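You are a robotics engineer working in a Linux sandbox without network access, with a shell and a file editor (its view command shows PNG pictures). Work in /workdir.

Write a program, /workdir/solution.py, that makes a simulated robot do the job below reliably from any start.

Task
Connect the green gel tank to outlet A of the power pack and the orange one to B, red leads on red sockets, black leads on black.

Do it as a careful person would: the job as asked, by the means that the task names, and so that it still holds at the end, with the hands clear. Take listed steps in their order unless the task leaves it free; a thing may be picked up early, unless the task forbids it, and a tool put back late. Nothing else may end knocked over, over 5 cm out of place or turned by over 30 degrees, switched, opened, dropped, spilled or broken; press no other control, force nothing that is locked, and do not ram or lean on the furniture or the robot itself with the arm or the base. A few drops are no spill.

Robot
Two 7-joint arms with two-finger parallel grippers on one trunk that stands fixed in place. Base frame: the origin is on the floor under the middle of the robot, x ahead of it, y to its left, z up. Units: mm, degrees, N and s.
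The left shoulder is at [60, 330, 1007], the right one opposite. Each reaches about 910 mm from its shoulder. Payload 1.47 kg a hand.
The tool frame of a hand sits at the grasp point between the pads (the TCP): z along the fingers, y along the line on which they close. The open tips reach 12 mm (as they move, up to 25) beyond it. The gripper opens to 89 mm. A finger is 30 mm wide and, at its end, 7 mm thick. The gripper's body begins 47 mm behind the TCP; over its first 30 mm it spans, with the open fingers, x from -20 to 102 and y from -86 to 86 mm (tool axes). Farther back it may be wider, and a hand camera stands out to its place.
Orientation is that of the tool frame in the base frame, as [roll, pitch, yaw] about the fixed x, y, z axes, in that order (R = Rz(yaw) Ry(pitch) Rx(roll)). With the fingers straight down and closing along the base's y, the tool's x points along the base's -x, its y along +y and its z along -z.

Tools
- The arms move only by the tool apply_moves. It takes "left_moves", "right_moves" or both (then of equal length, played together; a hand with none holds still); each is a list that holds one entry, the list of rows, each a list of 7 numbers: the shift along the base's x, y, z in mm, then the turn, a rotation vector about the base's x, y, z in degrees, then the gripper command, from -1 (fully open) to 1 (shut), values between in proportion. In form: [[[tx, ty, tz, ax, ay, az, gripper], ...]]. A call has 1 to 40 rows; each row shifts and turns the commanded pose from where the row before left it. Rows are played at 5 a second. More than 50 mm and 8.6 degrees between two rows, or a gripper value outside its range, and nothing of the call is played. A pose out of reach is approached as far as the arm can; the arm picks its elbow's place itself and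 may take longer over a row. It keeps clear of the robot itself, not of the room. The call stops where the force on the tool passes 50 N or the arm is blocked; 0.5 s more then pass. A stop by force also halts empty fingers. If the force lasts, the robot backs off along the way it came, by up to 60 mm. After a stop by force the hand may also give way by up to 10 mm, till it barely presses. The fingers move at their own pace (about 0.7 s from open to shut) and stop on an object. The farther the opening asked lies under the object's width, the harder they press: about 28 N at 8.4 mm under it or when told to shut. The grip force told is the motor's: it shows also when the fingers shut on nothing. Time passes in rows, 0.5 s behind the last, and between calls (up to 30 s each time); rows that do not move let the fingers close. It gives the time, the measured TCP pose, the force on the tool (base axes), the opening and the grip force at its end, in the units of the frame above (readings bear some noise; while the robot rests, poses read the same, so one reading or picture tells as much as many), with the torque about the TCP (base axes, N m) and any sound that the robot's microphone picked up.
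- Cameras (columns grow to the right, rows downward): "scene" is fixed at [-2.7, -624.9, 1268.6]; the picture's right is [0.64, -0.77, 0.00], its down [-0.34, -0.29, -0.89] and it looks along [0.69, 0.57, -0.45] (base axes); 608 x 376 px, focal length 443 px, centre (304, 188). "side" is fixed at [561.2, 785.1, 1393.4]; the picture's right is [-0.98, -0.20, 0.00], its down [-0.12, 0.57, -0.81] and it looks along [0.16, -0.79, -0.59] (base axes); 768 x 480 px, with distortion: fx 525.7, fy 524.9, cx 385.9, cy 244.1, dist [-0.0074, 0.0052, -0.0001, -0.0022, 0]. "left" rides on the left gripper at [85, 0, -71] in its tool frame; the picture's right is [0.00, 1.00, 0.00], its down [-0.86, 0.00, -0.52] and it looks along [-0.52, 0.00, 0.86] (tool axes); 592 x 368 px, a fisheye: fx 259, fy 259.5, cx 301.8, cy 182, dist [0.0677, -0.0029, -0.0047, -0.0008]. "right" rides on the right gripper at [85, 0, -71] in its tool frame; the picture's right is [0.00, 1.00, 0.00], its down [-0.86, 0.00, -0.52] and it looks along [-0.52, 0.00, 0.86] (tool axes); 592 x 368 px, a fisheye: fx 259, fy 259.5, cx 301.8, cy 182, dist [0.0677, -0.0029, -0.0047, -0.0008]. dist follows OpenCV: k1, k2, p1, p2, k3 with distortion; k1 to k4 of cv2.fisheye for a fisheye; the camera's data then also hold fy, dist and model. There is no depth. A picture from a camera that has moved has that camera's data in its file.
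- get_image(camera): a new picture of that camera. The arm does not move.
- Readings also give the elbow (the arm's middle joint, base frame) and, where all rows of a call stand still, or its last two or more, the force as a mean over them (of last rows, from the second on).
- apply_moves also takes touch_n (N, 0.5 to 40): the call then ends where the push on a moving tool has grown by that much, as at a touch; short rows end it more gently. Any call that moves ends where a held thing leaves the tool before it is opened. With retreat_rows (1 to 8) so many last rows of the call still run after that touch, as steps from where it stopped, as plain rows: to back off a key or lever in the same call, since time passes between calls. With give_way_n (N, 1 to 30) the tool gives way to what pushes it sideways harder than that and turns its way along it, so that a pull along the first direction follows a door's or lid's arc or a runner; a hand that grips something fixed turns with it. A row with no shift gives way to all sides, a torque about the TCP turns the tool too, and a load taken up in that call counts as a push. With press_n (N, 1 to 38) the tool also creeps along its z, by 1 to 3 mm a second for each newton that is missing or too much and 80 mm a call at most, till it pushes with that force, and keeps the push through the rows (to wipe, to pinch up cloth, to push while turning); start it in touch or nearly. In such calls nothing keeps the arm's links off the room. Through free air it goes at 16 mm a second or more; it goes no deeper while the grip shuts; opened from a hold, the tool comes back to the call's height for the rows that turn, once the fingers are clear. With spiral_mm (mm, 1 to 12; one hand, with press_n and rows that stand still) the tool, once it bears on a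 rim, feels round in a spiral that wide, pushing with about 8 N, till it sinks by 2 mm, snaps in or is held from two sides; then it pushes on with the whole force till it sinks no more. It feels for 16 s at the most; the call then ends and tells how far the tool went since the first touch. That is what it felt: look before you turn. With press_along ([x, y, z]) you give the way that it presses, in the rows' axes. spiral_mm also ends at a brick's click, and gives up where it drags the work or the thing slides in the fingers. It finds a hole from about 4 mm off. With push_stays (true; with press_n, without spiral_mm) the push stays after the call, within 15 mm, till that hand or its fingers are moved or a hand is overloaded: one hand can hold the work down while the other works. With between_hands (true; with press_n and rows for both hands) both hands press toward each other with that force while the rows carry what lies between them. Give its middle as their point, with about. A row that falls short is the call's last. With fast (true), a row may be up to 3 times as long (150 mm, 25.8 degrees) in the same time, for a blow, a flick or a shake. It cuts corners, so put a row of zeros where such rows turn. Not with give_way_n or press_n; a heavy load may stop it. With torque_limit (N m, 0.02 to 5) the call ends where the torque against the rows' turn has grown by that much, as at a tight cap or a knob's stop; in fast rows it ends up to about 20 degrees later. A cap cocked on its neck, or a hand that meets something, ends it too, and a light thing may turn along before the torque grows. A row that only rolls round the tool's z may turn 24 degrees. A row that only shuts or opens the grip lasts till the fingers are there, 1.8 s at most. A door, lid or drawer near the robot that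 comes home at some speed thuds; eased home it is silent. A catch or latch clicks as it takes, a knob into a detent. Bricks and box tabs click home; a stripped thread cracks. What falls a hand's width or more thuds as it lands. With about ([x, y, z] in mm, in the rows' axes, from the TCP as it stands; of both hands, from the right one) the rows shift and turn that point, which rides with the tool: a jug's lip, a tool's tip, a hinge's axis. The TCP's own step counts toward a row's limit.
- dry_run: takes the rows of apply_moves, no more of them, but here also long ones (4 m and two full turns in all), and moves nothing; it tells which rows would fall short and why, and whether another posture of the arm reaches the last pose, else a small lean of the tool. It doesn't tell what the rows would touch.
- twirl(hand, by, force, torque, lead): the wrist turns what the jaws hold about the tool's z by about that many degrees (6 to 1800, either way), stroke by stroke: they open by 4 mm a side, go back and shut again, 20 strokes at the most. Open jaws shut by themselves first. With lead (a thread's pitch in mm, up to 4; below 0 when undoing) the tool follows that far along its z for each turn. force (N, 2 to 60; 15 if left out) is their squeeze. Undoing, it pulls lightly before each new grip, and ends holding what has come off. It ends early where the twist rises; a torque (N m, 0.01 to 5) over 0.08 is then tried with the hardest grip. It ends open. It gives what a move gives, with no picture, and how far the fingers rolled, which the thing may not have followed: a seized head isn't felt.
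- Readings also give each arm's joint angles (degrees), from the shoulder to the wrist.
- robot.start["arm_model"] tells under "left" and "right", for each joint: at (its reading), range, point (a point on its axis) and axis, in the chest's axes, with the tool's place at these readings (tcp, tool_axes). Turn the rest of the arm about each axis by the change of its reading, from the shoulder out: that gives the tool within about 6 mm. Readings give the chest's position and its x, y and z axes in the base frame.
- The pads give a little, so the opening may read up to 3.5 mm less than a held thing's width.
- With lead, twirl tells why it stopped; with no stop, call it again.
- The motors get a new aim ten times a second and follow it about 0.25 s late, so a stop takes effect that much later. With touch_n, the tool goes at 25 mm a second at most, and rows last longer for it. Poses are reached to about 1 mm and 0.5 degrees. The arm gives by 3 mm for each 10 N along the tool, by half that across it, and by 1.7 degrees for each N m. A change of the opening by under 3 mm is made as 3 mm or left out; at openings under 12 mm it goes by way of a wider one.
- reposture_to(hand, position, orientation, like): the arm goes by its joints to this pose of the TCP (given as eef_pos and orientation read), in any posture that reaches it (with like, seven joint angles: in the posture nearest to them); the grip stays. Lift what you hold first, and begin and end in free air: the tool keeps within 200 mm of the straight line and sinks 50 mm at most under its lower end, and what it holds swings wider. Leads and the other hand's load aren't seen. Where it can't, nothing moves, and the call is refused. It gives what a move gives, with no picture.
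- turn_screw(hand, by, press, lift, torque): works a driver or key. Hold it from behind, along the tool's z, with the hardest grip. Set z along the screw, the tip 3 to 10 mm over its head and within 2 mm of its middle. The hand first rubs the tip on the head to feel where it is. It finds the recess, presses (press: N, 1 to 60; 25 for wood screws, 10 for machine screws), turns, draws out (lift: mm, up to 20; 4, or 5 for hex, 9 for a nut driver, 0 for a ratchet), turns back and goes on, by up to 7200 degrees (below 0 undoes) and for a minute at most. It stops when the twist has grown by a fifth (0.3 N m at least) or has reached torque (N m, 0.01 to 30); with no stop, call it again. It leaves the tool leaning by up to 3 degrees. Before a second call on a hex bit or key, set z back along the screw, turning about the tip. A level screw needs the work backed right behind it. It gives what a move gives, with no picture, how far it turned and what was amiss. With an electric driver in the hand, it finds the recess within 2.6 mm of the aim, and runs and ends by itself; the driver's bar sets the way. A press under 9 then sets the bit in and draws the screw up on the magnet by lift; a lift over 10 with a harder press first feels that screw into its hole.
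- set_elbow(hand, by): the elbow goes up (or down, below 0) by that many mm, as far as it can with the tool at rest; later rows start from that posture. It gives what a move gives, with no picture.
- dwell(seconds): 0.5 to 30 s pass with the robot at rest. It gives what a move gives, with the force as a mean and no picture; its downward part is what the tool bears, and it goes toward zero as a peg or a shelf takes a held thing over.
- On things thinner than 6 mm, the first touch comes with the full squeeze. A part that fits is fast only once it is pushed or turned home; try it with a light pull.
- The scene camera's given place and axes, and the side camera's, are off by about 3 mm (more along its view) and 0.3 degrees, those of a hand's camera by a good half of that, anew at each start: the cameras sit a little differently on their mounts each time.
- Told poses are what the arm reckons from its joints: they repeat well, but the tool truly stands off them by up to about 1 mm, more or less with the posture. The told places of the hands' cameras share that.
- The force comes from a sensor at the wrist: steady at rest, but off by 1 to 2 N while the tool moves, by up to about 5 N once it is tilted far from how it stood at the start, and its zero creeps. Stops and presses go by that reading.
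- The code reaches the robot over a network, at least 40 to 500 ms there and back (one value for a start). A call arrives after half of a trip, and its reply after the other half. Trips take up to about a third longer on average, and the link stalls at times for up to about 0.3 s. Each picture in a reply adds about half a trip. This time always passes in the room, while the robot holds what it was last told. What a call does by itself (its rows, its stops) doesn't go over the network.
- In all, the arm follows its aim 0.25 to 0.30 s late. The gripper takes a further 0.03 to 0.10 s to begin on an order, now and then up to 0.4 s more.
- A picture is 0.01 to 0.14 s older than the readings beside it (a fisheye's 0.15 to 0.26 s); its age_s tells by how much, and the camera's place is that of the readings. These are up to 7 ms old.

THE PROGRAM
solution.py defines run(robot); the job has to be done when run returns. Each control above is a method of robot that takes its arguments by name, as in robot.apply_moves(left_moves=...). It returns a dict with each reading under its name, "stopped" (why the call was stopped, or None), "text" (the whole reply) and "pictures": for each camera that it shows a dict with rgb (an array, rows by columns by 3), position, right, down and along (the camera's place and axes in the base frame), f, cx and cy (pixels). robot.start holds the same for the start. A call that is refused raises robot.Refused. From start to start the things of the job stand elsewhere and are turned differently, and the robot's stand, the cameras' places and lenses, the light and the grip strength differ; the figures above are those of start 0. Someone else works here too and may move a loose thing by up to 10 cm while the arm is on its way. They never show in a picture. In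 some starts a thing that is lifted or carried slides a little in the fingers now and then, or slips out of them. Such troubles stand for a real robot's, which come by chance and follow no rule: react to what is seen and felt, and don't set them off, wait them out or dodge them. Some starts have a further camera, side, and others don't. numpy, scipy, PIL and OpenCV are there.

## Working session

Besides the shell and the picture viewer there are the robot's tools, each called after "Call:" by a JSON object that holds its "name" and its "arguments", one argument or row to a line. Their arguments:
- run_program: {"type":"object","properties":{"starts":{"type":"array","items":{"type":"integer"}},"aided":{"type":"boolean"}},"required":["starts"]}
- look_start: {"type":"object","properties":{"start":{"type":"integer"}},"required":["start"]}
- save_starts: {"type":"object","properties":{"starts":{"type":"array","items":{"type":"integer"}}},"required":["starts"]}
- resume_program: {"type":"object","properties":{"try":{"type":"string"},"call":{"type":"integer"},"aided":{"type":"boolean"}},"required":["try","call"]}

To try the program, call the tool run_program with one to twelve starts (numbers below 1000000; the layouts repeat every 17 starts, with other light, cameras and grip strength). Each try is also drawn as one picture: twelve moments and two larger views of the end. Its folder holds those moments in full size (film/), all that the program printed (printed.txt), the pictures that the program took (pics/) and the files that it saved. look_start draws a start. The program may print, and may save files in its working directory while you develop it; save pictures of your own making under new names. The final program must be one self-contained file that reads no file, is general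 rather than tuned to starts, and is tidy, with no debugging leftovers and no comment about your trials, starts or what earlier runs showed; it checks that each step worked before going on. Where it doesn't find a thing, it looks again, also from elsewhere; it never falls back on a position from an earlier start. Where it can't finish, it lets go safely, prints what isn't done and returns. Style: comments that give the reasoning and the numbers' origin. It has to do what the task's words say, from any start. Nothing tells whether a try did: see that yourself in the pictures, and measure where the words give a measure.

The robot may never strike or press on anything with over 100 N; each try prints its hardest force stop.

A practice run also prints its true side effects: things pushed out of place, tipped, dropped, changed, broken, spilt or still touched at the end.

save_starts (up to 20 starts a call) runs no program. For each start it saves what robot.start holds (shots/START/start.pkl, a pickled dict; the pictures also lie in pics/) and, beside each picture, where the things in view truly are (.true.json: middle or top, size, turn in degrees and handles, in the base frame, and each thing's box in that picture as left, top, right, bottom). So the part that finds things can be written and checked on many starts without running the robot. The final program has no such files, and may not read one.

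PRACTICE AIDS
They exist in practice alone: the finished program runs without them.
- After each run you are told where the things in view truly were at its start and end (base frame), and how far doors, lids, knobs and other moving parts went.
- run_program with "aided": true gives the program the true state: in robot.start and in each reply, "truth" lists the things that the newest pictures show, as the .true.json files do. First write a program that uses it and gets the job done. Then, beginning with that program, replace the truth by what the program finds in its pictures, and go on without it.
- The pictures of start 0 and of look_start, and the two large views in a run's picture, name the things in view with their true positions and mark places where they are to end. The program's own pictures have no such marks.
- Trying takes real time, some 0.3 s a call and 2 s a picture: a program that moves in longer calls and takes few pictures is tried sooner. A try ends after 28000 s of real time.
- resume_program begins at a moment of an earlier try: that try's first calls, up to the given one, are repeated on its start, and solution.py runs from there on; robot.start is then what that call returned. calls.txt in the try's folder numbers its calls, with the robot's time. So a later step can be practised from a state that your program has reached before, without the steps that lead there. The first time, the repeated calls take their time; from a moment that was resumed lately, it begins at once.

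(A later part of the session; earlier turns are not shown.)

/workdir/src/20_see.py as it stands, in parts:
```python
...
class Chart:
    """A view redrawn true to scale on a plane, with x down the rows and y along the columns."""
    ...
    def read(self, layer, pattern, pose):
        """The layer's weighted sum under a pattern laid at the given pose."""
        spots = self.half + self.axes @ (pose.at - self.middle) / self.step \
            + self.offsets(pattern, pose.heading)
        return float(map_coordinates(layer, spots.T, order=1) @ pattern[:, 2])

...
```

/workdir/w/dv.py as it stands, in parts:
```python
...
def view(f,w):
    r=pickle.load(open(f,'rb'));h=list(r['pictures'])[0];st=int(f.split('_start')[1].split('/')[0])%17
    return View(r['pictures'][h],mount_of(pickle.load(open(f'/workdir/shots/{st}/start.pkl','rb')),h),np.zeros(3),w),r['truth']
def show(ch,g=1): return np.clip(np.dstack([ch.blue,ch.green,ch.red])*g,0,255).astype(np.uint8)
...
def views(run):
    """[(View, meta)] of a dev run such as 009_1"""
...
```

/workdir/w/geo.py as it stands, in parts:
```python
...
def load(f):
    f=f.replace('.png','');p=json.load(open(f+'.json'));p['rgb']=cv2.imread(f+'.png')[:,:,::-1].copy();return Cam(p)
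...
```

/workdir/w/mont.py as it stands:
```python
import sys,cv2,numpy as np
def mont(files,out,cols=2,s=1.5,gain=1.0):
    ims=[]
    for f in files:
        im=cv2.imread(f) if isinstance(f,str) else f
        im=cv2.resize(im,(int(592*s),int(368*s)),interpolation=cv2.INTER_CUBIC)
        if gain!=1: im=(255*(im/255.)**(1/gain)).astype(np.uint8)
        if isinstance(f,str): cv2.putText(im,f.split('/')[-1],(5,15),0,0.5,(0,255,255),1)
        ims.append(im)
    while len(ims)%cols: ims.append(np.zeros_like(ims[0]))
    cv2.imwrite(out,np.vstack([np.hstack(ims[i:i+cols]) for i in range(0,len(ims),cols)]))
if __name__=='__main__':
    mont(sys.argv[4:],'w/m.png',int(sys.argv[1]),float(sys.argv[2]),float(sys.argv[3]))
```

Call:
{"name": "run_program", "arguments": {
  "starts": [0,2,12,13],
  "aided": true
}}

```text
start 0: the program ran to its end; ended at 350 s after 166 calls; force stops 0; side effects: none; picture: runs/012_start0/film.png
truly, at the start (base frame, mm): red lead middle [707.0, 269.0, 743.0]; red banana plug middle [556.0, 248.0, 746.0], turned -91.0 degrees; red banana plug middle [557.0, 293.0, 746.0], turned -91.0 degrees; black lead middle [784.0, 311.0, 742.0]; black banana plug middle [630.0, 289.0, 746.0], turned -91.0 degrees; black banana plug middle [631.0, 335.0, 746.0], turned -91.0 degrees; black lead middle [717.0, -321.0, 742.0]; black banana plug middle [563.0, -309.0, 746.0], turned -86.0 degrees; black banana plug middle [566.0, -353.0, 746.0], turned -86.0 degrees; red lead middle [731.0, -494.0, 731.0]; red banana plug middle [594.0, -429.0, 746.0], turned -111.0 degrees; red banana plug middle [579.0, -471.0, 746.0], turned -110.0 degrees; electrophoresis tank middle [670.0, 157.0, 780.0], turned 178.0 degrees; gel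 power pack middle [719.0, -16.0, 787.0], turned -87.0 degrees
truly, at the end (base frame, mm): red lead middle [707.0, 255.0, 744.0]; red banana plug middle [556.0, 249.0, 746.0], turned -91.0 degrees; red banana plug middle [557.0, 291.0, 746.0], turned -91.0 degrees; black lead middle [786.0, 186.0, 780.0]; black banana plug middle [635.0, 287.0, 746.0], turned 98.0 degrees; black banana plug middle [744.0, 155.0, 834.0], turned -143.0 degrees; black lead middle [717.0, -321.0, 742.0]; black banana plug middle [563.0, -309.0, 746.0], turned -86.0 degrees; black banana plug middle [566.0, -353.0, 746.0], turned -86.0 degrees; red lead middle [711.0, -228.0, 799.0]; red banana plug middle [651.0, -390.0, 746.0], turned 139.0 degrees; red banana plug middle [587.0, -200.0, 834.0], turned 30.0 degrees; electrophoresis tank middle [662.0, -201.0, 780.0], turned 179.0 degrees; electrophoresis tank middle [670.0, 157.0, 780.0], turned 178.0 degrees; gel power pack middle [719.0, -16.0, 787.0], turned -87.0 degrees
truly, parts that move: tip box lid turns from 0 (shut) to 110 (open) degrees: -0 at the start, -0 to -0 on the way, -0 at the end; tip box lid turns from 0 (shut) to 110 (open) degrees: -0 at the start, -0 to -0 on the way, -0 at the end; tip box lid turns from 0 (shut) to 110 (open) degrees: -0 at the start, -0 to -0 on the way, -0 at the end
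red socket of the orange tank: the plug sits badly in the fingers
red socket of the orange tank: the plug sits badly in the fingers

start 2: the program ran to its end; ended at 303 s after 146 calls; force stops 0; side effects: none; picture: runs/012_start2/film.png
truly, at the start (base frame, mm): red lead middle [787.0, 304.0, 743.0]; red banana plug middle [637.0, 260.0, 746.0], turned -83.0 degrees; red banana plug middle [636.0, 300.0, 746.0], turned -87.0 degrees; black lead middle [728.0, 312.0, 744.0]; black banana plug middle [575.0, 343.0, 746.0], turned -112.0 degrees; black banana plug middle [593.0, 387.0, 746.0], turned -110.0 degrees; black lead middle [777.0, -348.0, 742.0]; black banana plug middle [640.0, -276.0, 746.0], turned -109.0 degrees; black banana plug middle [625.0, -318.0, 746.0], turned -109.0 degrees; red lead middle [710.0, -502.0, 727.0]; red banana plug middle [588.0, -416.0, 746.0], turned -121.0 degrees; red banana plug middle [565.0, -455.0, 746.0], turned -121.0 degrees; electrophoresis tank middle [666.0, -187.0, 780.0], turned -179.0 degrees
truly, at the end (base frame, mm): red lead middle [693.0, 155.0, 827.0]; red banana plug middle [595.0, 156.0, 834.0], turned -165.0 degrees; red banana plug middle [607.0, 304.0, 750.0], turned -133.0 degrees; black lead middle [667.0, 247.0, 785.0]; black banana plug middle [588.0, 367.0, 746.0], turned 31.0 degrees; black banana plug middle [611.0, 378.0, 746.0], turned 20.0 degrees; black lead middle [777.0, -348.0, 742.0]; black banana plug middle [640.0, -276.0, 746.0], turned -109.0 degrees; black banana plug middle [625.0, -318.0, 746.0], turned -109.0 degrees; red lead middle [693.0, -250.0, 800.0]; red banana plug middle [591.0, -189.0, 834.0], turned -39.0 degrees; red banana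 plug middle [599.0, -423.0, 746.0], turned -36.0 degrees; electrophoresis tank middle [666.0, -187.0, 780.0], turned -179.0 degrees; electrophoresis tank middle [671.0, 157.0, 780.0], turned -179.0 degrees; gel power pack middle [727.0, -13.0, 787.0], turned -88.0 degrees
truly, parts that move: tip box lid turns from 0 (shut) to 110 (open) degrees: -0 at the start, -0 to -0 on the way, -0 at the end; tip box lid turns from 0 (shut) to 110 (open) degrees: -0 at the start, -0 to -0 on the way, -0 at the end; tip box lid turns from 0 (shut) to 110 (open) degrees: -0 at the start, -0 to -0 on the way, -0 at the end
red socket of the orange tank: the plug sits badly in the fingers

start 12: the program ran to its end; ended at 262 s after 126 calls; force stops 0; side effects: none; picture: runs/012_start12/film.png
truly, at the start (base frame, mm): red lead middle [814.0, 358.0, 742.0]; red banana plug middle [687.0, 270.0, 746.0], turned -64.0 degrees; red banana plug middle [667.0, 310.0, 746.0], turned -64.0 degrees; black lead middle [705.0, 264.0, 742.0]; black banana plug middle [551.0, 249.0, 746.0], turned -93.0 degrees; black banana plug middle [554.0, 294.0, 746.0], turned -93.0 degrees; black lead middle [759.0, -318.0, 742.0]; black banana plug middle [605.0, -308.0, 746.0], turned -86.0 degrees; black banana plug middle [608.0, -353.0, 746.0], turned -86.0 degrees; red lead middle [799.0, -446.0, 742.0]; red banana plug middle [646.0, -417.0, 746.0], turned -92.0 degrees; red banana plug middle [645.0, -462.0, 746.0], turned -92.0 degrees; electrophoresis tank middle [665.0, 165.0, 780.0], turned 180.0 degrees; electrophoresis tank middle [687.0, -201.0, 780.0], turned 174.0 degrees; gel power pack middle [724.0, -19.0, 787.0], turned -84.0 degrees
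truly, at the end (base frame, mm): red lead middle [722.0, 154.0, 798.0]; red banana plug middle [663.0, 265.0, 746.0], turned 81.0 degrees; red banana plug middle [590.0, 165.0, 834.0], turned -144.0 degrees; black lead middle [705.0, 265.0, 742.0]; black banana plug middle [551.0, 249.0, 746.0], turned -93.0 degrees; black banana plug middle [554.0, 294.0, 746.0], turned -92.0 degrees; black lead middle [759.0, -318.0, 742.0]; black banana plug middle [605.0, -308.0, 746.0], turned -86.0 degrees; black banana plug middle [608.0, -353.0, 746.0], turned -86.0 degrees; red lead middle [724.0, -261.0, 802.0]; red banana plug middle [612.0, -195.0, 834.0], turned -37.0 degrees; red banana plug middle [640.0, -439.0, 746.0], turned -40.0 degrees; electrophoresis tank middle [665.0, 165.0, 780.0], turned 180.0 degrees; electrophoresis tank middle [687.0, -201.0, 780.0], turned 174.0 degrees; gel power pack middle [724.0, -19.0, 787.0], turned -84.0 degrees
truly, parts that move: tip box lid turns from 0 (shut) to 110 (open) degrees: -0 at the start, -0 to -0 on the way, -0 at the end

start 13: the program ran to its end; ended at 489 s after 213 calls; force stops 0; side effects: none; picture: runs/012_start13/film.png
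truly, at the start (base frame, mm): red lead middle [711.0, 244.0, 742.0]; red banana plug middle [557.0, 256.0, 746.0], turned -103.0 degrees; red banana plug middle [567.0, 300.0, 746.0], turned -103.0 degrees; black lead middle [789.0, 344.0, 742.0]; black banana plug middle [645.0, 402.0, 746.0], turned -120.0 degrees; black banana plug middle [668.0, 441.0, 746.0], turned -120.0 degrees; black lead middle [815.0, -332.0, 742.0]; black banana plug middle [662.0, -314.0, 746.0], turned -88.0 degrees; black banana plug middle [663.0, -359.0, 746.0], turned -88.0 degrees; red lead middle [719.0, -398.0, 742.0]; red banana plug middle [569.0, -358.0, 746.0], turned -96.0 degrees; red banana plug middle [564.0, -403.0, 746.0], turned -96.0 degrees; electrophoresis tank middle [640.0, 163.0, 781.0], turned -178.0 degrees; electrophoresis tank middle [681.0, -202.0, 780.0], turned -174.0 degrees; gel power pack middle [728.0, -21.0, 787.0], turned -91.0 degrees
truly, at the end (base frame, mm): red lead middle [663.0, 258.0, 745.0]; red banana plug middle [555.0, 254.0, 746.0], turned -102.0 degrees; red banana plug middle [583.0, 331.0, 746.0], turned 119.0 degrees; black lead middle [789.0, 344.0, 742.0]; black banana plug middle [645.0, 402.0, 746.0], turned -120.0 degrees; black banana plug middle [668.0, 441.0, 746.0], turned -120.0 degrees; black lead middle [815.0, -332.0, 742.0]; black banana plug middle [662.0, -314.0, 746.0], turned -88.0 degrees; black banana plug middle [663.0, -357.0, 746.0], turned -88.0 degrees; red lead middle [703.0, -254.0, 802.0]; red banana plug middle [606.0, -211.0, 834.0], turned -34.0 degrees; red banana plug middle [584.0, -399.0, 746.0], turned -49.0 degrees; electrophoresis tank middle [640.0, 164.0, 781.0], turned -177.0 degrees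; electrophoresis tank middle [681.0, -202.0, 780.0], turned -173.0 degrees; gel power pack middle [728.0, -21.0, 787.0], turned -91.0 degrees
truly, parts that move: tip box lid turns from 0 (shut) to 110 (open) degrees: -0 at the start, -0 to -0 on the way, -0 at the end
red socket of the green tank: the lead caught on something or slipped
red socket of the green tank: the lead caught on something or slipped
red socket of the green tank: the lead caught on something or slipped
red socket of the green tank: the lead caught on something or slipped
red socket of the green tank: the lead caught on something or slipped
red socket of the green tank: the lead caught on something or slipped
```

```bash
cd /workdir; for r in 0 2 12 13; do echo == $r; grep -h "PEEK\|< lanes\|!!\|= fit_plug\|held truth\|= find_tip" runs/012_start$r/log.txt | sed 's/= fit_plug.*->/FIT/; s/= find_tip.*->/TIP/; s/^ *//' | cut -c1-150 | head -$([ $r = 13 ] && echo 14 || echo 40); done; grep -B3 "!! carry" runs/012_start13/log.txt | grep " m" | cut -c1-150 | head -8
```

```text
== 0
< lanes {'red': (0.09143042642125862, 155), 'black': (0.00777013173435381, 185)}
< lanes {'red': (0.09043118843774295, 155), 'black': (0.007803246932252504, 185)}
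FIT ([633.2 334.3 747.6] -0.81 black 1.08 0.00 -3.40)
held truth centre in tool [-9.8 -0.6 20.7] tilt 90
TIP (0.13 [-35.6 -0.1 19.6] 7.75)
PEEK [714.7 290.5 960.3] (r [556 248 746] -91 90) (r [557 293 746] -91 90) (b [630 282 746] -91 90) (b [720 294 938] -60 47)
PEEK [ 714.4 290.9 1219.4] (r [556 246 746] -91 90) (r [555 289 748] -96 79) (b [639 283 755] 102 62) (b [ 720 294 1198] -60 47)
PEEK [ 527.  300.6 1219.8] (r [556 246 746] -91 90) (r [555 289 748] -96 79) (b [639 283 755] 102 62) (b [ 532 303 1198] -60 47)
PEEK [701.2 322.1 949.6] (r [556 249 746] -91 90) (r [557 291 746] -90 90) (b [636 290 746] 109 90) (b [697 305 935] -115 68)
held truth centre in tool [-10.6 -0.1 19.1] tilt 3
TIP (0.25 [-35.2 -0.4 19.6] 6.25)
FIT None
FIT ([636.9 287.1 748.6] 9.81 black 0.88 0.02 1.25)
< lanes {'red': (0.00916965492555433, 185), 'black': (1.2145374443919484e-07, 165)}
< lanes {'red': (0.009173908555954026, 185), 'black': (1.0018313499076512e-07, 165)}
FIT ([ 593. -428.7 742.6] -21.55 red 0.99 0.00 -4.62)
held truth centre in tool [-6.8 -0.2 21. ] tilt 90
TIP (0.14 [-30.  -0.3 19.7] 7.25)
!! pick_up Trouble('the plug sits badly in the fingers') at 89 
< lanes {'red': (0.00890470263115236, 185), 'black': (0.008236554704354013, 145)}
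FIT ([ 605.5 -386.2 743.5] -24.16 red 0.89 0.00 -4.25)
held truth centre in tool [-7.8 -0.3 20.9] tilt 90
TIP (0.15 [-30.8 -1.2 19.7] 6.75)
!! pick_up Trouble('the plug sits badly in the fingers') at 108 
< lanes {'red': (0.009218001393840155, 185), 'black': (0.00870455523194063, 145)}
FIT ([ 590.9 -477.5 742.5] -24.28 red 0.88 0.00 -4.55)
held truth centre in tool [-7.3 0.4 21.2] tilt 90
TIP (0.14 [-30.5 -0.4 19.5] 7.50)
PEEK [ 661.1 -500.7 960. ] (b [ 563 -309 746] -86 90) (b [ 566 -353 746] -86 90) (r [ 614 -373 746] -121 90) (r [ 668 -504 939] -62 46)
PEEK [ 661.6 -500.8 1218.6] (b [ 563 -309 746] -86 90) (b [ 566 -353 746] -86 90) (r [ 635 -397 760] 52 48) (r [ 668 -505 1198] -62 46)
PEEK [ 517.3 -344.4 1220.1] (b [ 563 -309 746] -86 90) (b [ 566 -353 746] -86 90) (r [ 633 -391 767] 55 21) (r [ 524 -348 1199] -63 46)
PEEK [ 690.1 -366.5 949.7] (b [ 563 -309 746] -86 90) (b [ 566 -353 746] -86 90) (r [ 659 -393 746] -30 90) (r [ 687 -349 935] 55 68)
held truth centre in tool [-6.5 -0.8 21.6] tilt 4
TIP (0.23 [-30.9 -0.1 19.5] 8.50)
FIT ([ 650.2 -391.4 743.9] 48.04 red 1.07 0.00 -2.20)
== 2
< lanes {'red': (0.018348517787983708, 125), 'black': (0.007989424007135442, 185)}
< lanes {'red': (0.018255973626752693, 125), 'black': (0.008064971596515732, 185)}
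FIT ([638.5 259. 746. ] 6.42 red 0.92 0.00 -2.78)
held truth centre in tool [-9.8 -1.1 21.8] tilt 91
TIP (0.15 [-34.4 -0.2 20.5] 8.75)
PEEK [718.8 238.6 960.3] (r [725 243 938] -67 47) (r [628 309 746] -70 89) (b [580 354 747] 56 95) (b [604 394 746] 60 90)
PEEK [ 718.7 238.5 1220. ] (r [ 725 243 1198] -68 48) (r [627 322 757] 114 57) (b [580 353 746] 70 90) (b [607 384 749] 140 74)
PEEK [ 528.3 240.1 1219.6] (r [ 535 245 1197] -67 48) (r [617 310 758] 112 55) (b [580 357 746] 48 90) (b [605 378 749] 69 77)
PEEK [701.7 261.9 950.8] (r [698 244 936] -133 69) (r [614 309 749] 78 75) (b [589 365 748] 27 97) (b [611 378 746] 20 90)
held truth centre in tool [-9.8 1.5 19.6] tilt 2
TIP (0.40 [-35.6 -0.1 20.5] 9.50)
FIT ([607.5 303.1 749.6] -37.20 red 0.81 0.13 16.64)
< lanes {'red': (0.006472586599076907, 180), 'black': (9.338181766263446e-08, 165)}
< lanes {'red': (0.00650434716091284, 180), 'black': (8.174879120320935e-08, 165)}
FIT ([ 586.4 -414.3 744.1] -30.93 red 1.07 0.00 -4.72)
held truth centre in tool [-5.1 1.5 22.4] tilt 89
TIP (0.15 [-29.  0.2 19.6] 7.25)
!! pick_up Trouble('the plug sits badly in the fingers') at 89 
< lanes {'red': (0.006464462037392387, 180), 'black': (0.011387061391755654, 135)}
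FIT ([ 605.2 -361.8 743.6] -12.07 red 1.06 0.00 -4.22)
held truth centre in tool [-6.  1.1 21.4] tilt 90
TIP (0.15 [-31.  0.1 19.6] 7.75)
PEEK [ 686.4 -351.1 960.7] (b [ 640 -276 746] -109 90) (b [ 625 -318 746] -109 90) (r [ 694 -356 940] -120 47) (r [ 570 -459 746] -95 90)
PEEK [ 686.3 -351.4 1220.2] (b [ 640 -276 746] -109 90) (b [ 625 -318 746] -109 90) (r [ 694 -356 1200] -120 46) (r [ 594 -450 762] 45 42)
PEEK [ 520. -325.2 1220.5] (b [ 640 -276 746] -109 90) (b [ 625 -318 746] -109 90) (r [ 528 -330 1200] -121 46) (r [ 588 -434 763] 20 39)
PEEK [ 693.7 -347.4 949.6] (b [ 640 -276 746] -109 90) (b [ 625 -318 746] -109 90) (r [ 692 -331 936] -65 68) (r [ 602 -428 746] 139 90)
held truth centre in tool [-7.1 1.5 20.8] tilt 3
TIP (0.36 [-31.5  0.  19.6] 8.25)
FIT ([ 596.9 -422.6 744.8] 53.61 red 1.08 0.00 -1.73)
== 12
< lanes {'red': (0.0008147703031375949, 165), 'black': (0.008638673025875825, 185)}
< lanes {'red': (0.0008294833403789965, 165), 'black': (0.008619010938439189, 185)}
FIT ([667.8 311.6 746.1] 26.32 red 0.94 0.01 -2.28)
held truth centre in tool [-8.9 0.6 19.6] tilt 90
TIP (0.15 [-33.9 -0.1 18.4] 8.50)
PEEK [733.1 338.2 960.6] (r [690 265 746] -58 90) (r [739 341 940] -60 48) (b [551 249 746] -93 90) (b [554 294 746] -93 90)
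PEEK [ 733.3 337.7 1222.3] (r [698 269 762] 101 41) (r [ 739 341 1202] -60 48) (b [551 249 746] -93 90) (b [554 294 746] -93 90)
PEEK [ 524.3 289.5 1220.9] (r [674 274 763] 79 38) (r [ 530 293 1200] -60 48) (b [551 249 746] -93 90) (b [554 294 746] -93 90)
PEEK [698.1 310.7 949.6] (r [670 285 749] 64 75) (r [694 295 935] -115 69) (b [551 249 746] -93 90) (b [554 294 746] -93 90)
held truth centre in tool [-10.5  1.2 19.4] tilt 2
TIP (0.19 [-34.3  0.3 18.4] 9.25)
FIT ([663.7 265.8 745.7] -9.00 red 1.09 0.01 -3.03)
< lanes {'red': (0.01057544566493332, 185), 'black': (5.008071049433296e-05, 165)}
< lanes {'red': (0.010440279102168016, 185), 'black': (5.4724400462794436e-05, 165)}
FIT ([ 647.2 -417.7 746.2] -3.54 red 0.96 0.00 -3.55)
held truth centre in tool [-7.6 -0.7 21.1] tilt 91
TIP (0.12 [-31.6 -0.6 19.3] 7.50)
PEEK [ 729.2 -385.6 960.8] (b [ 605 -308 746] -86 90) (b [ 608 -353 746] -86 90) (r [ 736 -389 940] -120 47) (r [ 644 -469 746] -92 90)
PEEK [ 729.1 -382. 1220.7] (b [ 605 -308 746] -86 90) (b [ 608 -353 746] -86 90) (r [ 735 -385 1199] -120 47) (r [ 647 -468 762] 49 44)
PEEK [ 546.3 -345.5 1220.9] (b [ 605 -308 746] -86 90) (b [ 608 -353 746] -86 90) (r [ 553 -349 1199] -120 47) (r [ 634 -451 763] 19 40)
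PEEK [ 719.9 -367.2 950. ] (b [ 605 -308 746] -86 90) (b [ 608 -353 746] -86 90) (r [ 717 -350 936] -64 68) (r [ 643 -442 746] -39 90)
held truth centre in tool [-7.8 0.9 20.6] tilt 3
TIP (0.24 [-32.3 -0.3 19.3] 8.50)
FIT ([ 640.1 -439.  746. ] 49.35 red 1.14 0.00 -2.94)
== 13
< lanes {'red': (1.071478857593986e-08, 165), 'black': (0.004299136312878068, 175)}
< lanes {'red': (1.1711715436039663e-08, 165), 'black': (0.00426595270565813, 175)}
FIT ([567.1 302.4 745.7] -12.90 red 1.01 0.00 -2.74)
held truth centre in tool [-6.6 1.9 20.4] tilt 89
TIP (0.15 [-33.3 -0.1 19.8] 8.25)
PEEK [644.6 225.1 960.1] (r [555 250 746] -103 90) (r [651 228 940] -63 47) (b [645 402 746] -120 90) (b [668 441 746] -120 90)
!! carry_to_tank Trouble('the lead caught on something or slipped') at 37 
< lanes {'red': (1.0450857265756104e-08, 165), 'black': (0.05898294244235066, 130)}
FIT ([584.2 332.3 745.1] 22.93 red 1.00 0.00 -3.98)
held truth centre in tool [-8.3 2.2 21. ] tilt 90
TIP (0.18 [-33.2 -0.1 19.5] 8.50)
PEEK [655.5 351.7 960.3] (r [555 250 746] -102 90) (r [662 355 939] -111 46) (b [645 402 746] -120 90) (b [668 441 746] -120 90)
!! carry_to_tank Trouble('the lead caught on something or slipped') at 59 
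< lanes {'red': (0.0002764689380201265, 165), 'black': (0.05774156334970789, 130)}
  m35 l t87 15 [644.6 225.1 960.1] F [-1.2 0.4 -1.4] w 12.1 J [ 32 10 -16 117 -50 34 84]  
  m37 l t92 27 [ 644.8 224.9 1057.1] F [-0.7 0.4 -2.9] w 12.1 J [ 32  4 -14 110 -41 45 72] TOUCH 
  m57 l t138 11 [655.5 351.7 960.3] F [-1.4 0.3 -1.4] w 11.7 J [ 27  9 -27 122 -47 22 71]  
  m59 l t142 27 [ 655.8 351.1 1019.8] F [-1.2 0. -2.4] w 11.7 J [ 26  4 -25 118 -39 30 62] TOUCH 
  m79 l t189 10 [641.5 372.4 960. ] F [-1.  0.2 -1.9] w 11.3 J [ 24  6 -27 125 -49 20 70]  
  m81 l t193 27 [ 641.4 372.3 1009.2] F [-0.8 -0.5 -2.9] w 11.3 J [ 24  1 -25 122 -42 27 62] TOUCH 
  m101 l t238 10 [649.7 359.1 958.9] F [-0.7 0.2 -1.4] w 11.7 J [ 30  8 -32 123 -46 20 69]  
  m103 l t242 27 [ 649.9 358.9 1020.3] F [-0.3 -0.6 -3.3] w 11.7 J [ 30  2 -29 119 -40 29 60] TOUCH 
```

```bash
cd /workdir && python3 - <<'E'
import glob,sys,cv2
sys.path.insert(0,'w')
from mont import mont
ims=[]
for s in (2,12,0):
    F=sorted([f for f in glob.glob(f'runs/012_start{s}/pics/*.png') if ('side' in f or 'scene' in f) and not f.split('/')[-1].startswith('000')],key=lambda f:int(f.split('/')[-1].split('_')[0]))
    print(s,[f.split('/')[-1] for f in F])
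    for f in F[:4]: ims.append(cv2.resize(cv2.imread(f),(608,376)))
mont(ims,'w/m.png',4,0.6,1.2)
E
```

```text
2 ['046_side.png', '049_side.png', '051_side.png', '054_side.png', '135_side.png', '137_side.png', '140_side.png', '142_side.png']
12 ['046_side.png', '049_side.png', '051_side.png', '054_side.png', '111_side.png', '114_side.png', '116_side.png', '118_side.png']
0 ['045_side.png', '048_side.png', '050_side.png', '053_side.png', '157_side.png', '160_side.png', '162_side.png', '164_side.png']
```

View /workdir/w/m.png

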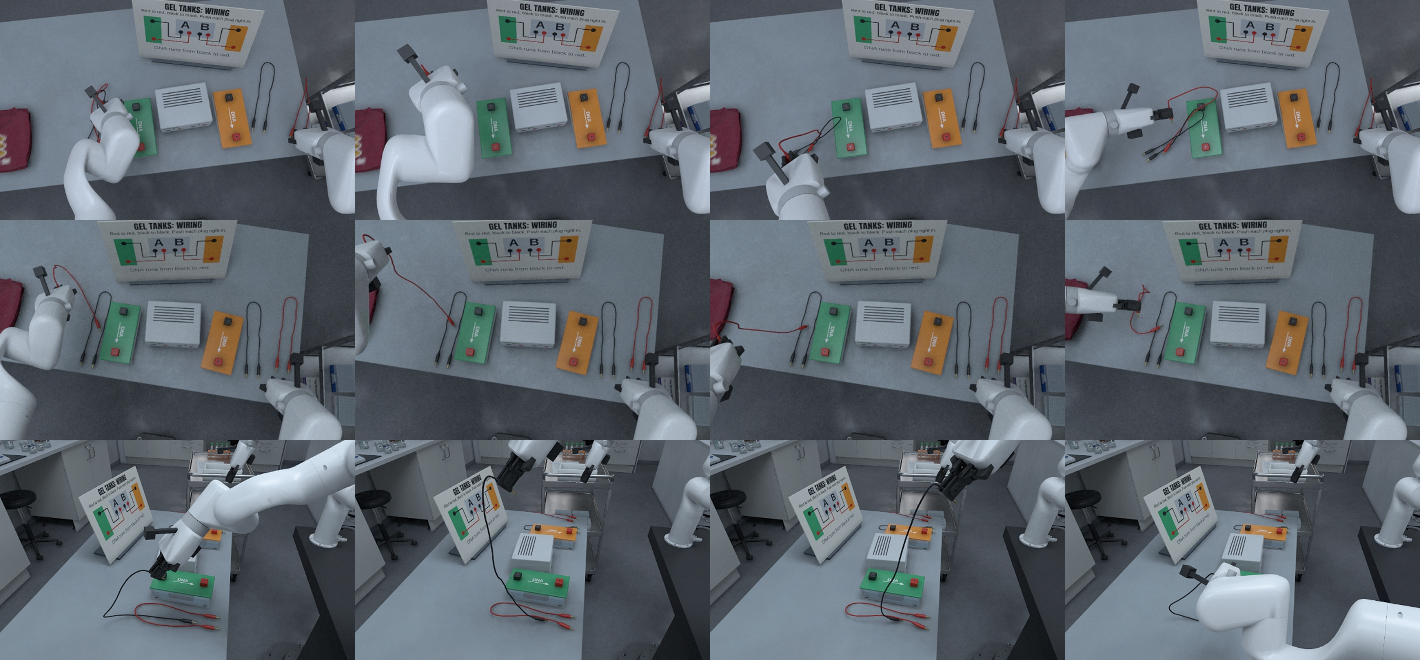

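```bash
cd /workdir
ls runs/008_start1/ | head -30; python3 - <<'E'
import sys; sys.path.insert(0,'/workdir/w')
from dv import *
for f in sorted(glob.glob('/workdir/runs/008_start1/*.pkl')):
    r=pickle.load(open(f,'rb'));h=list(r['pictures'])[0];print(f[-12:],h,np.round(r['pictures'][h]['position']),np.round(r['pictures'][h]['along'],2))
E
```

```text
calls.txt
film
film.png
left_hoverblack.pkl
left_hoverred.pkl
left_near0.pkl
left_near1.pkl
left_pack.pkl
left_packhover.pkl
left_survey.pkl
pics
printed.txt
right_hold.pkl
right_hoverblack.pkl
right_hoverred.pkl
right_near0.pkl
right_near1.pkl
right_survey.pkl
scene_hold.pkl
solution.py
verblack.pkl left [703. 127. 968.] [ 0.49 -0.7  -0.52]
hoverred.pkl left [548. 143. 967.] [ 0.5  -0.7  -0.51]
ft_near0.pkl left [670. 206. 932.] [-0.52 -0.04 -0.85]
ft_near1.pkl left [725. 332. 931.] [-0.51 -0.12 -0.85]
eft_pack.pkl left [ 436.    0. 1001.] [ 0.52 -0.   -0.86]
ackhover.pkl left [505. -58. 875.] [ 0.52 -0.01 -0.86]
t_survey.pkl left [ 699.  190. 1114.] [-0.22  0.   -0.97]
ght_hold.pkl right [ 760. -103. 1038.] [ 0.02  0.07 -1.  ]
verblack.pkl right [ 700. -393.  966.] [ 0.49  0.71 -0.51]
hoverred.pkl right [ 548. -394.  967.] [ 0.49  0.7  -0.52]
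ht_near0.pkl right [ 663. -439.  931.] [-0.51 -0.1  -0.86]
ht_near1.pkl right [ 732. -470.  931.] [-0.42 -0.29 -0.86]
t_survey.pkl right [ 700. -450. 1114.] [-0.24 -0.   -0.97]
ene_hold.pkl scene [  64. -818. 1250.] [ 0.63  0.67 -0.39]
```

```bash
cd /workdir && cat > w/strips.py <<'E'
import sys; sys.path.insert(0,'/workdir/w')
from dv import *
def strips():
    out=[]
    for s in (1,2,4,6,7,9,10,11,12,14,15,16):
        for h,sd in (('left',1),('right',-1)):
            v,T=view(f'/workdir/runs/008_start{s}/{h}_survey.pkl',89)
            tk=[t for t in T if 'tank' in t['name']]; t=max(tk,key=lambda t:t['centre'][1]*sd)
            out.append((f'{s}{h[0]}',v,np.array(t['centre']),sd))
    for r in ('011_0','011_13'):
        get,M=views(r)
        for n,sd in ((5,1),(6,-1)):
            v,m=get(n); tk=[t for t in m['truth'] if 'tank' in t['name']]; t=max(tk,key=lambda t:t['centre'][1]*sd)
            out.append((r[4:]+m['hand'][0],v,np.array(t['centre']),sd))
    return out
if __name__=='__main__':
    ims=[]
    for name,v,c,sd in strips():
        ch=Chart(v,[c[0]+70,c[1]+sd*190,743],(220,160),1.6)
        im=np.ascontiguousarray(show(ch,1.2)[::-1,::-1]); cv2.putText(im,name,(3,14),0,.5,(0,255,255),1); ims.append(im)
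    cv2.imwrite('/workdir/w/m.png',np.vstack([np.hstack(ims[i:i+7]) for i in range(0,28,7)]))
E
python3 w/strips.py
```

```text
Traceback (most recent call last):
  File "/workdir/w/strips.py", line 18, in <module>
    for name,v,c,sd in strips():
                       ~~~~~~^^
  File "/workdir/w/strips.py", line 7, in strips
    v,T=view(f'/workdir/runs/008_start{s}/{h}_survey.pkl',89)
        ~~~~^^^^^^^^^^^^^^^^^^^^^^^^^^^^^^^^^^^^^^^^^^^^^^^^^
  File "/workdir/w/dv.py", line 7, in view
    r=pickle.load(open(f,'rb'));h=list(r['pictures'])[0];st=int(f.split('_start')[1].split('/')[0])%17
                  ~~~~^^^^^^^^
FileNotFoundError: [Errno 2] No such file or directory: '/workdir/runs/008_start10/left_survey.pkl'
```

View /workdir/w/m.png

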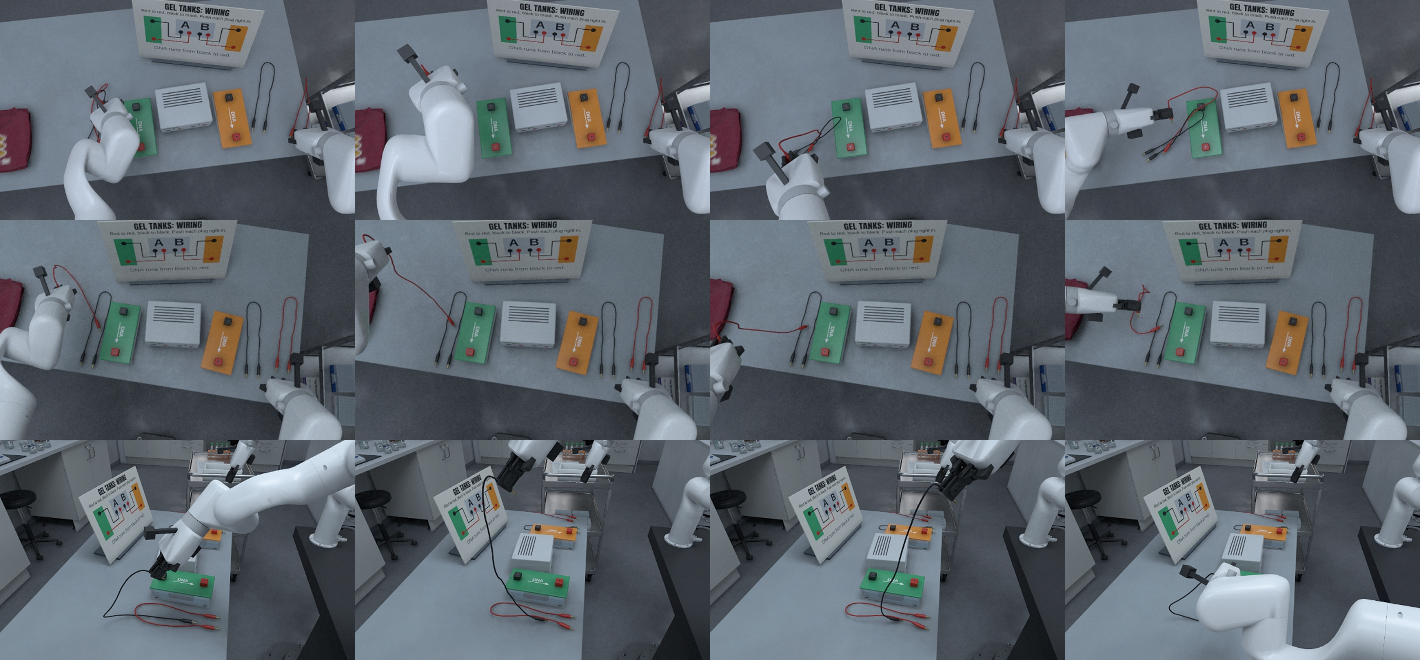

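```bash
cd /workdir && python3 - <<'E'
s=open('w/strips.py').read()
s=s.replace("(1,2,4,6,7,9,10,11,12,14,15,16):\n        for h,sd in (('left',1),('right',-1)):\n","(1,2,4,6,7,9,11,14,15,16):\n        for h,sd in (('left',1),('right',-1)):\n            if not glob.glob(f'/workdir/runs/008_start{s}/{h}_survey.pkl'): continue\n")
s=s.replace("('011_0','011_13')","('011_0','011_13','011_10','011_12')").replace("    cv2.imwrite","    while len(ims)<28: ims.append(ims[0]*0)\n    cv2.imwrite")
open('w/strips.py','w').write(s)
E
python3 w/strips.py
```

```text
(no output)
```

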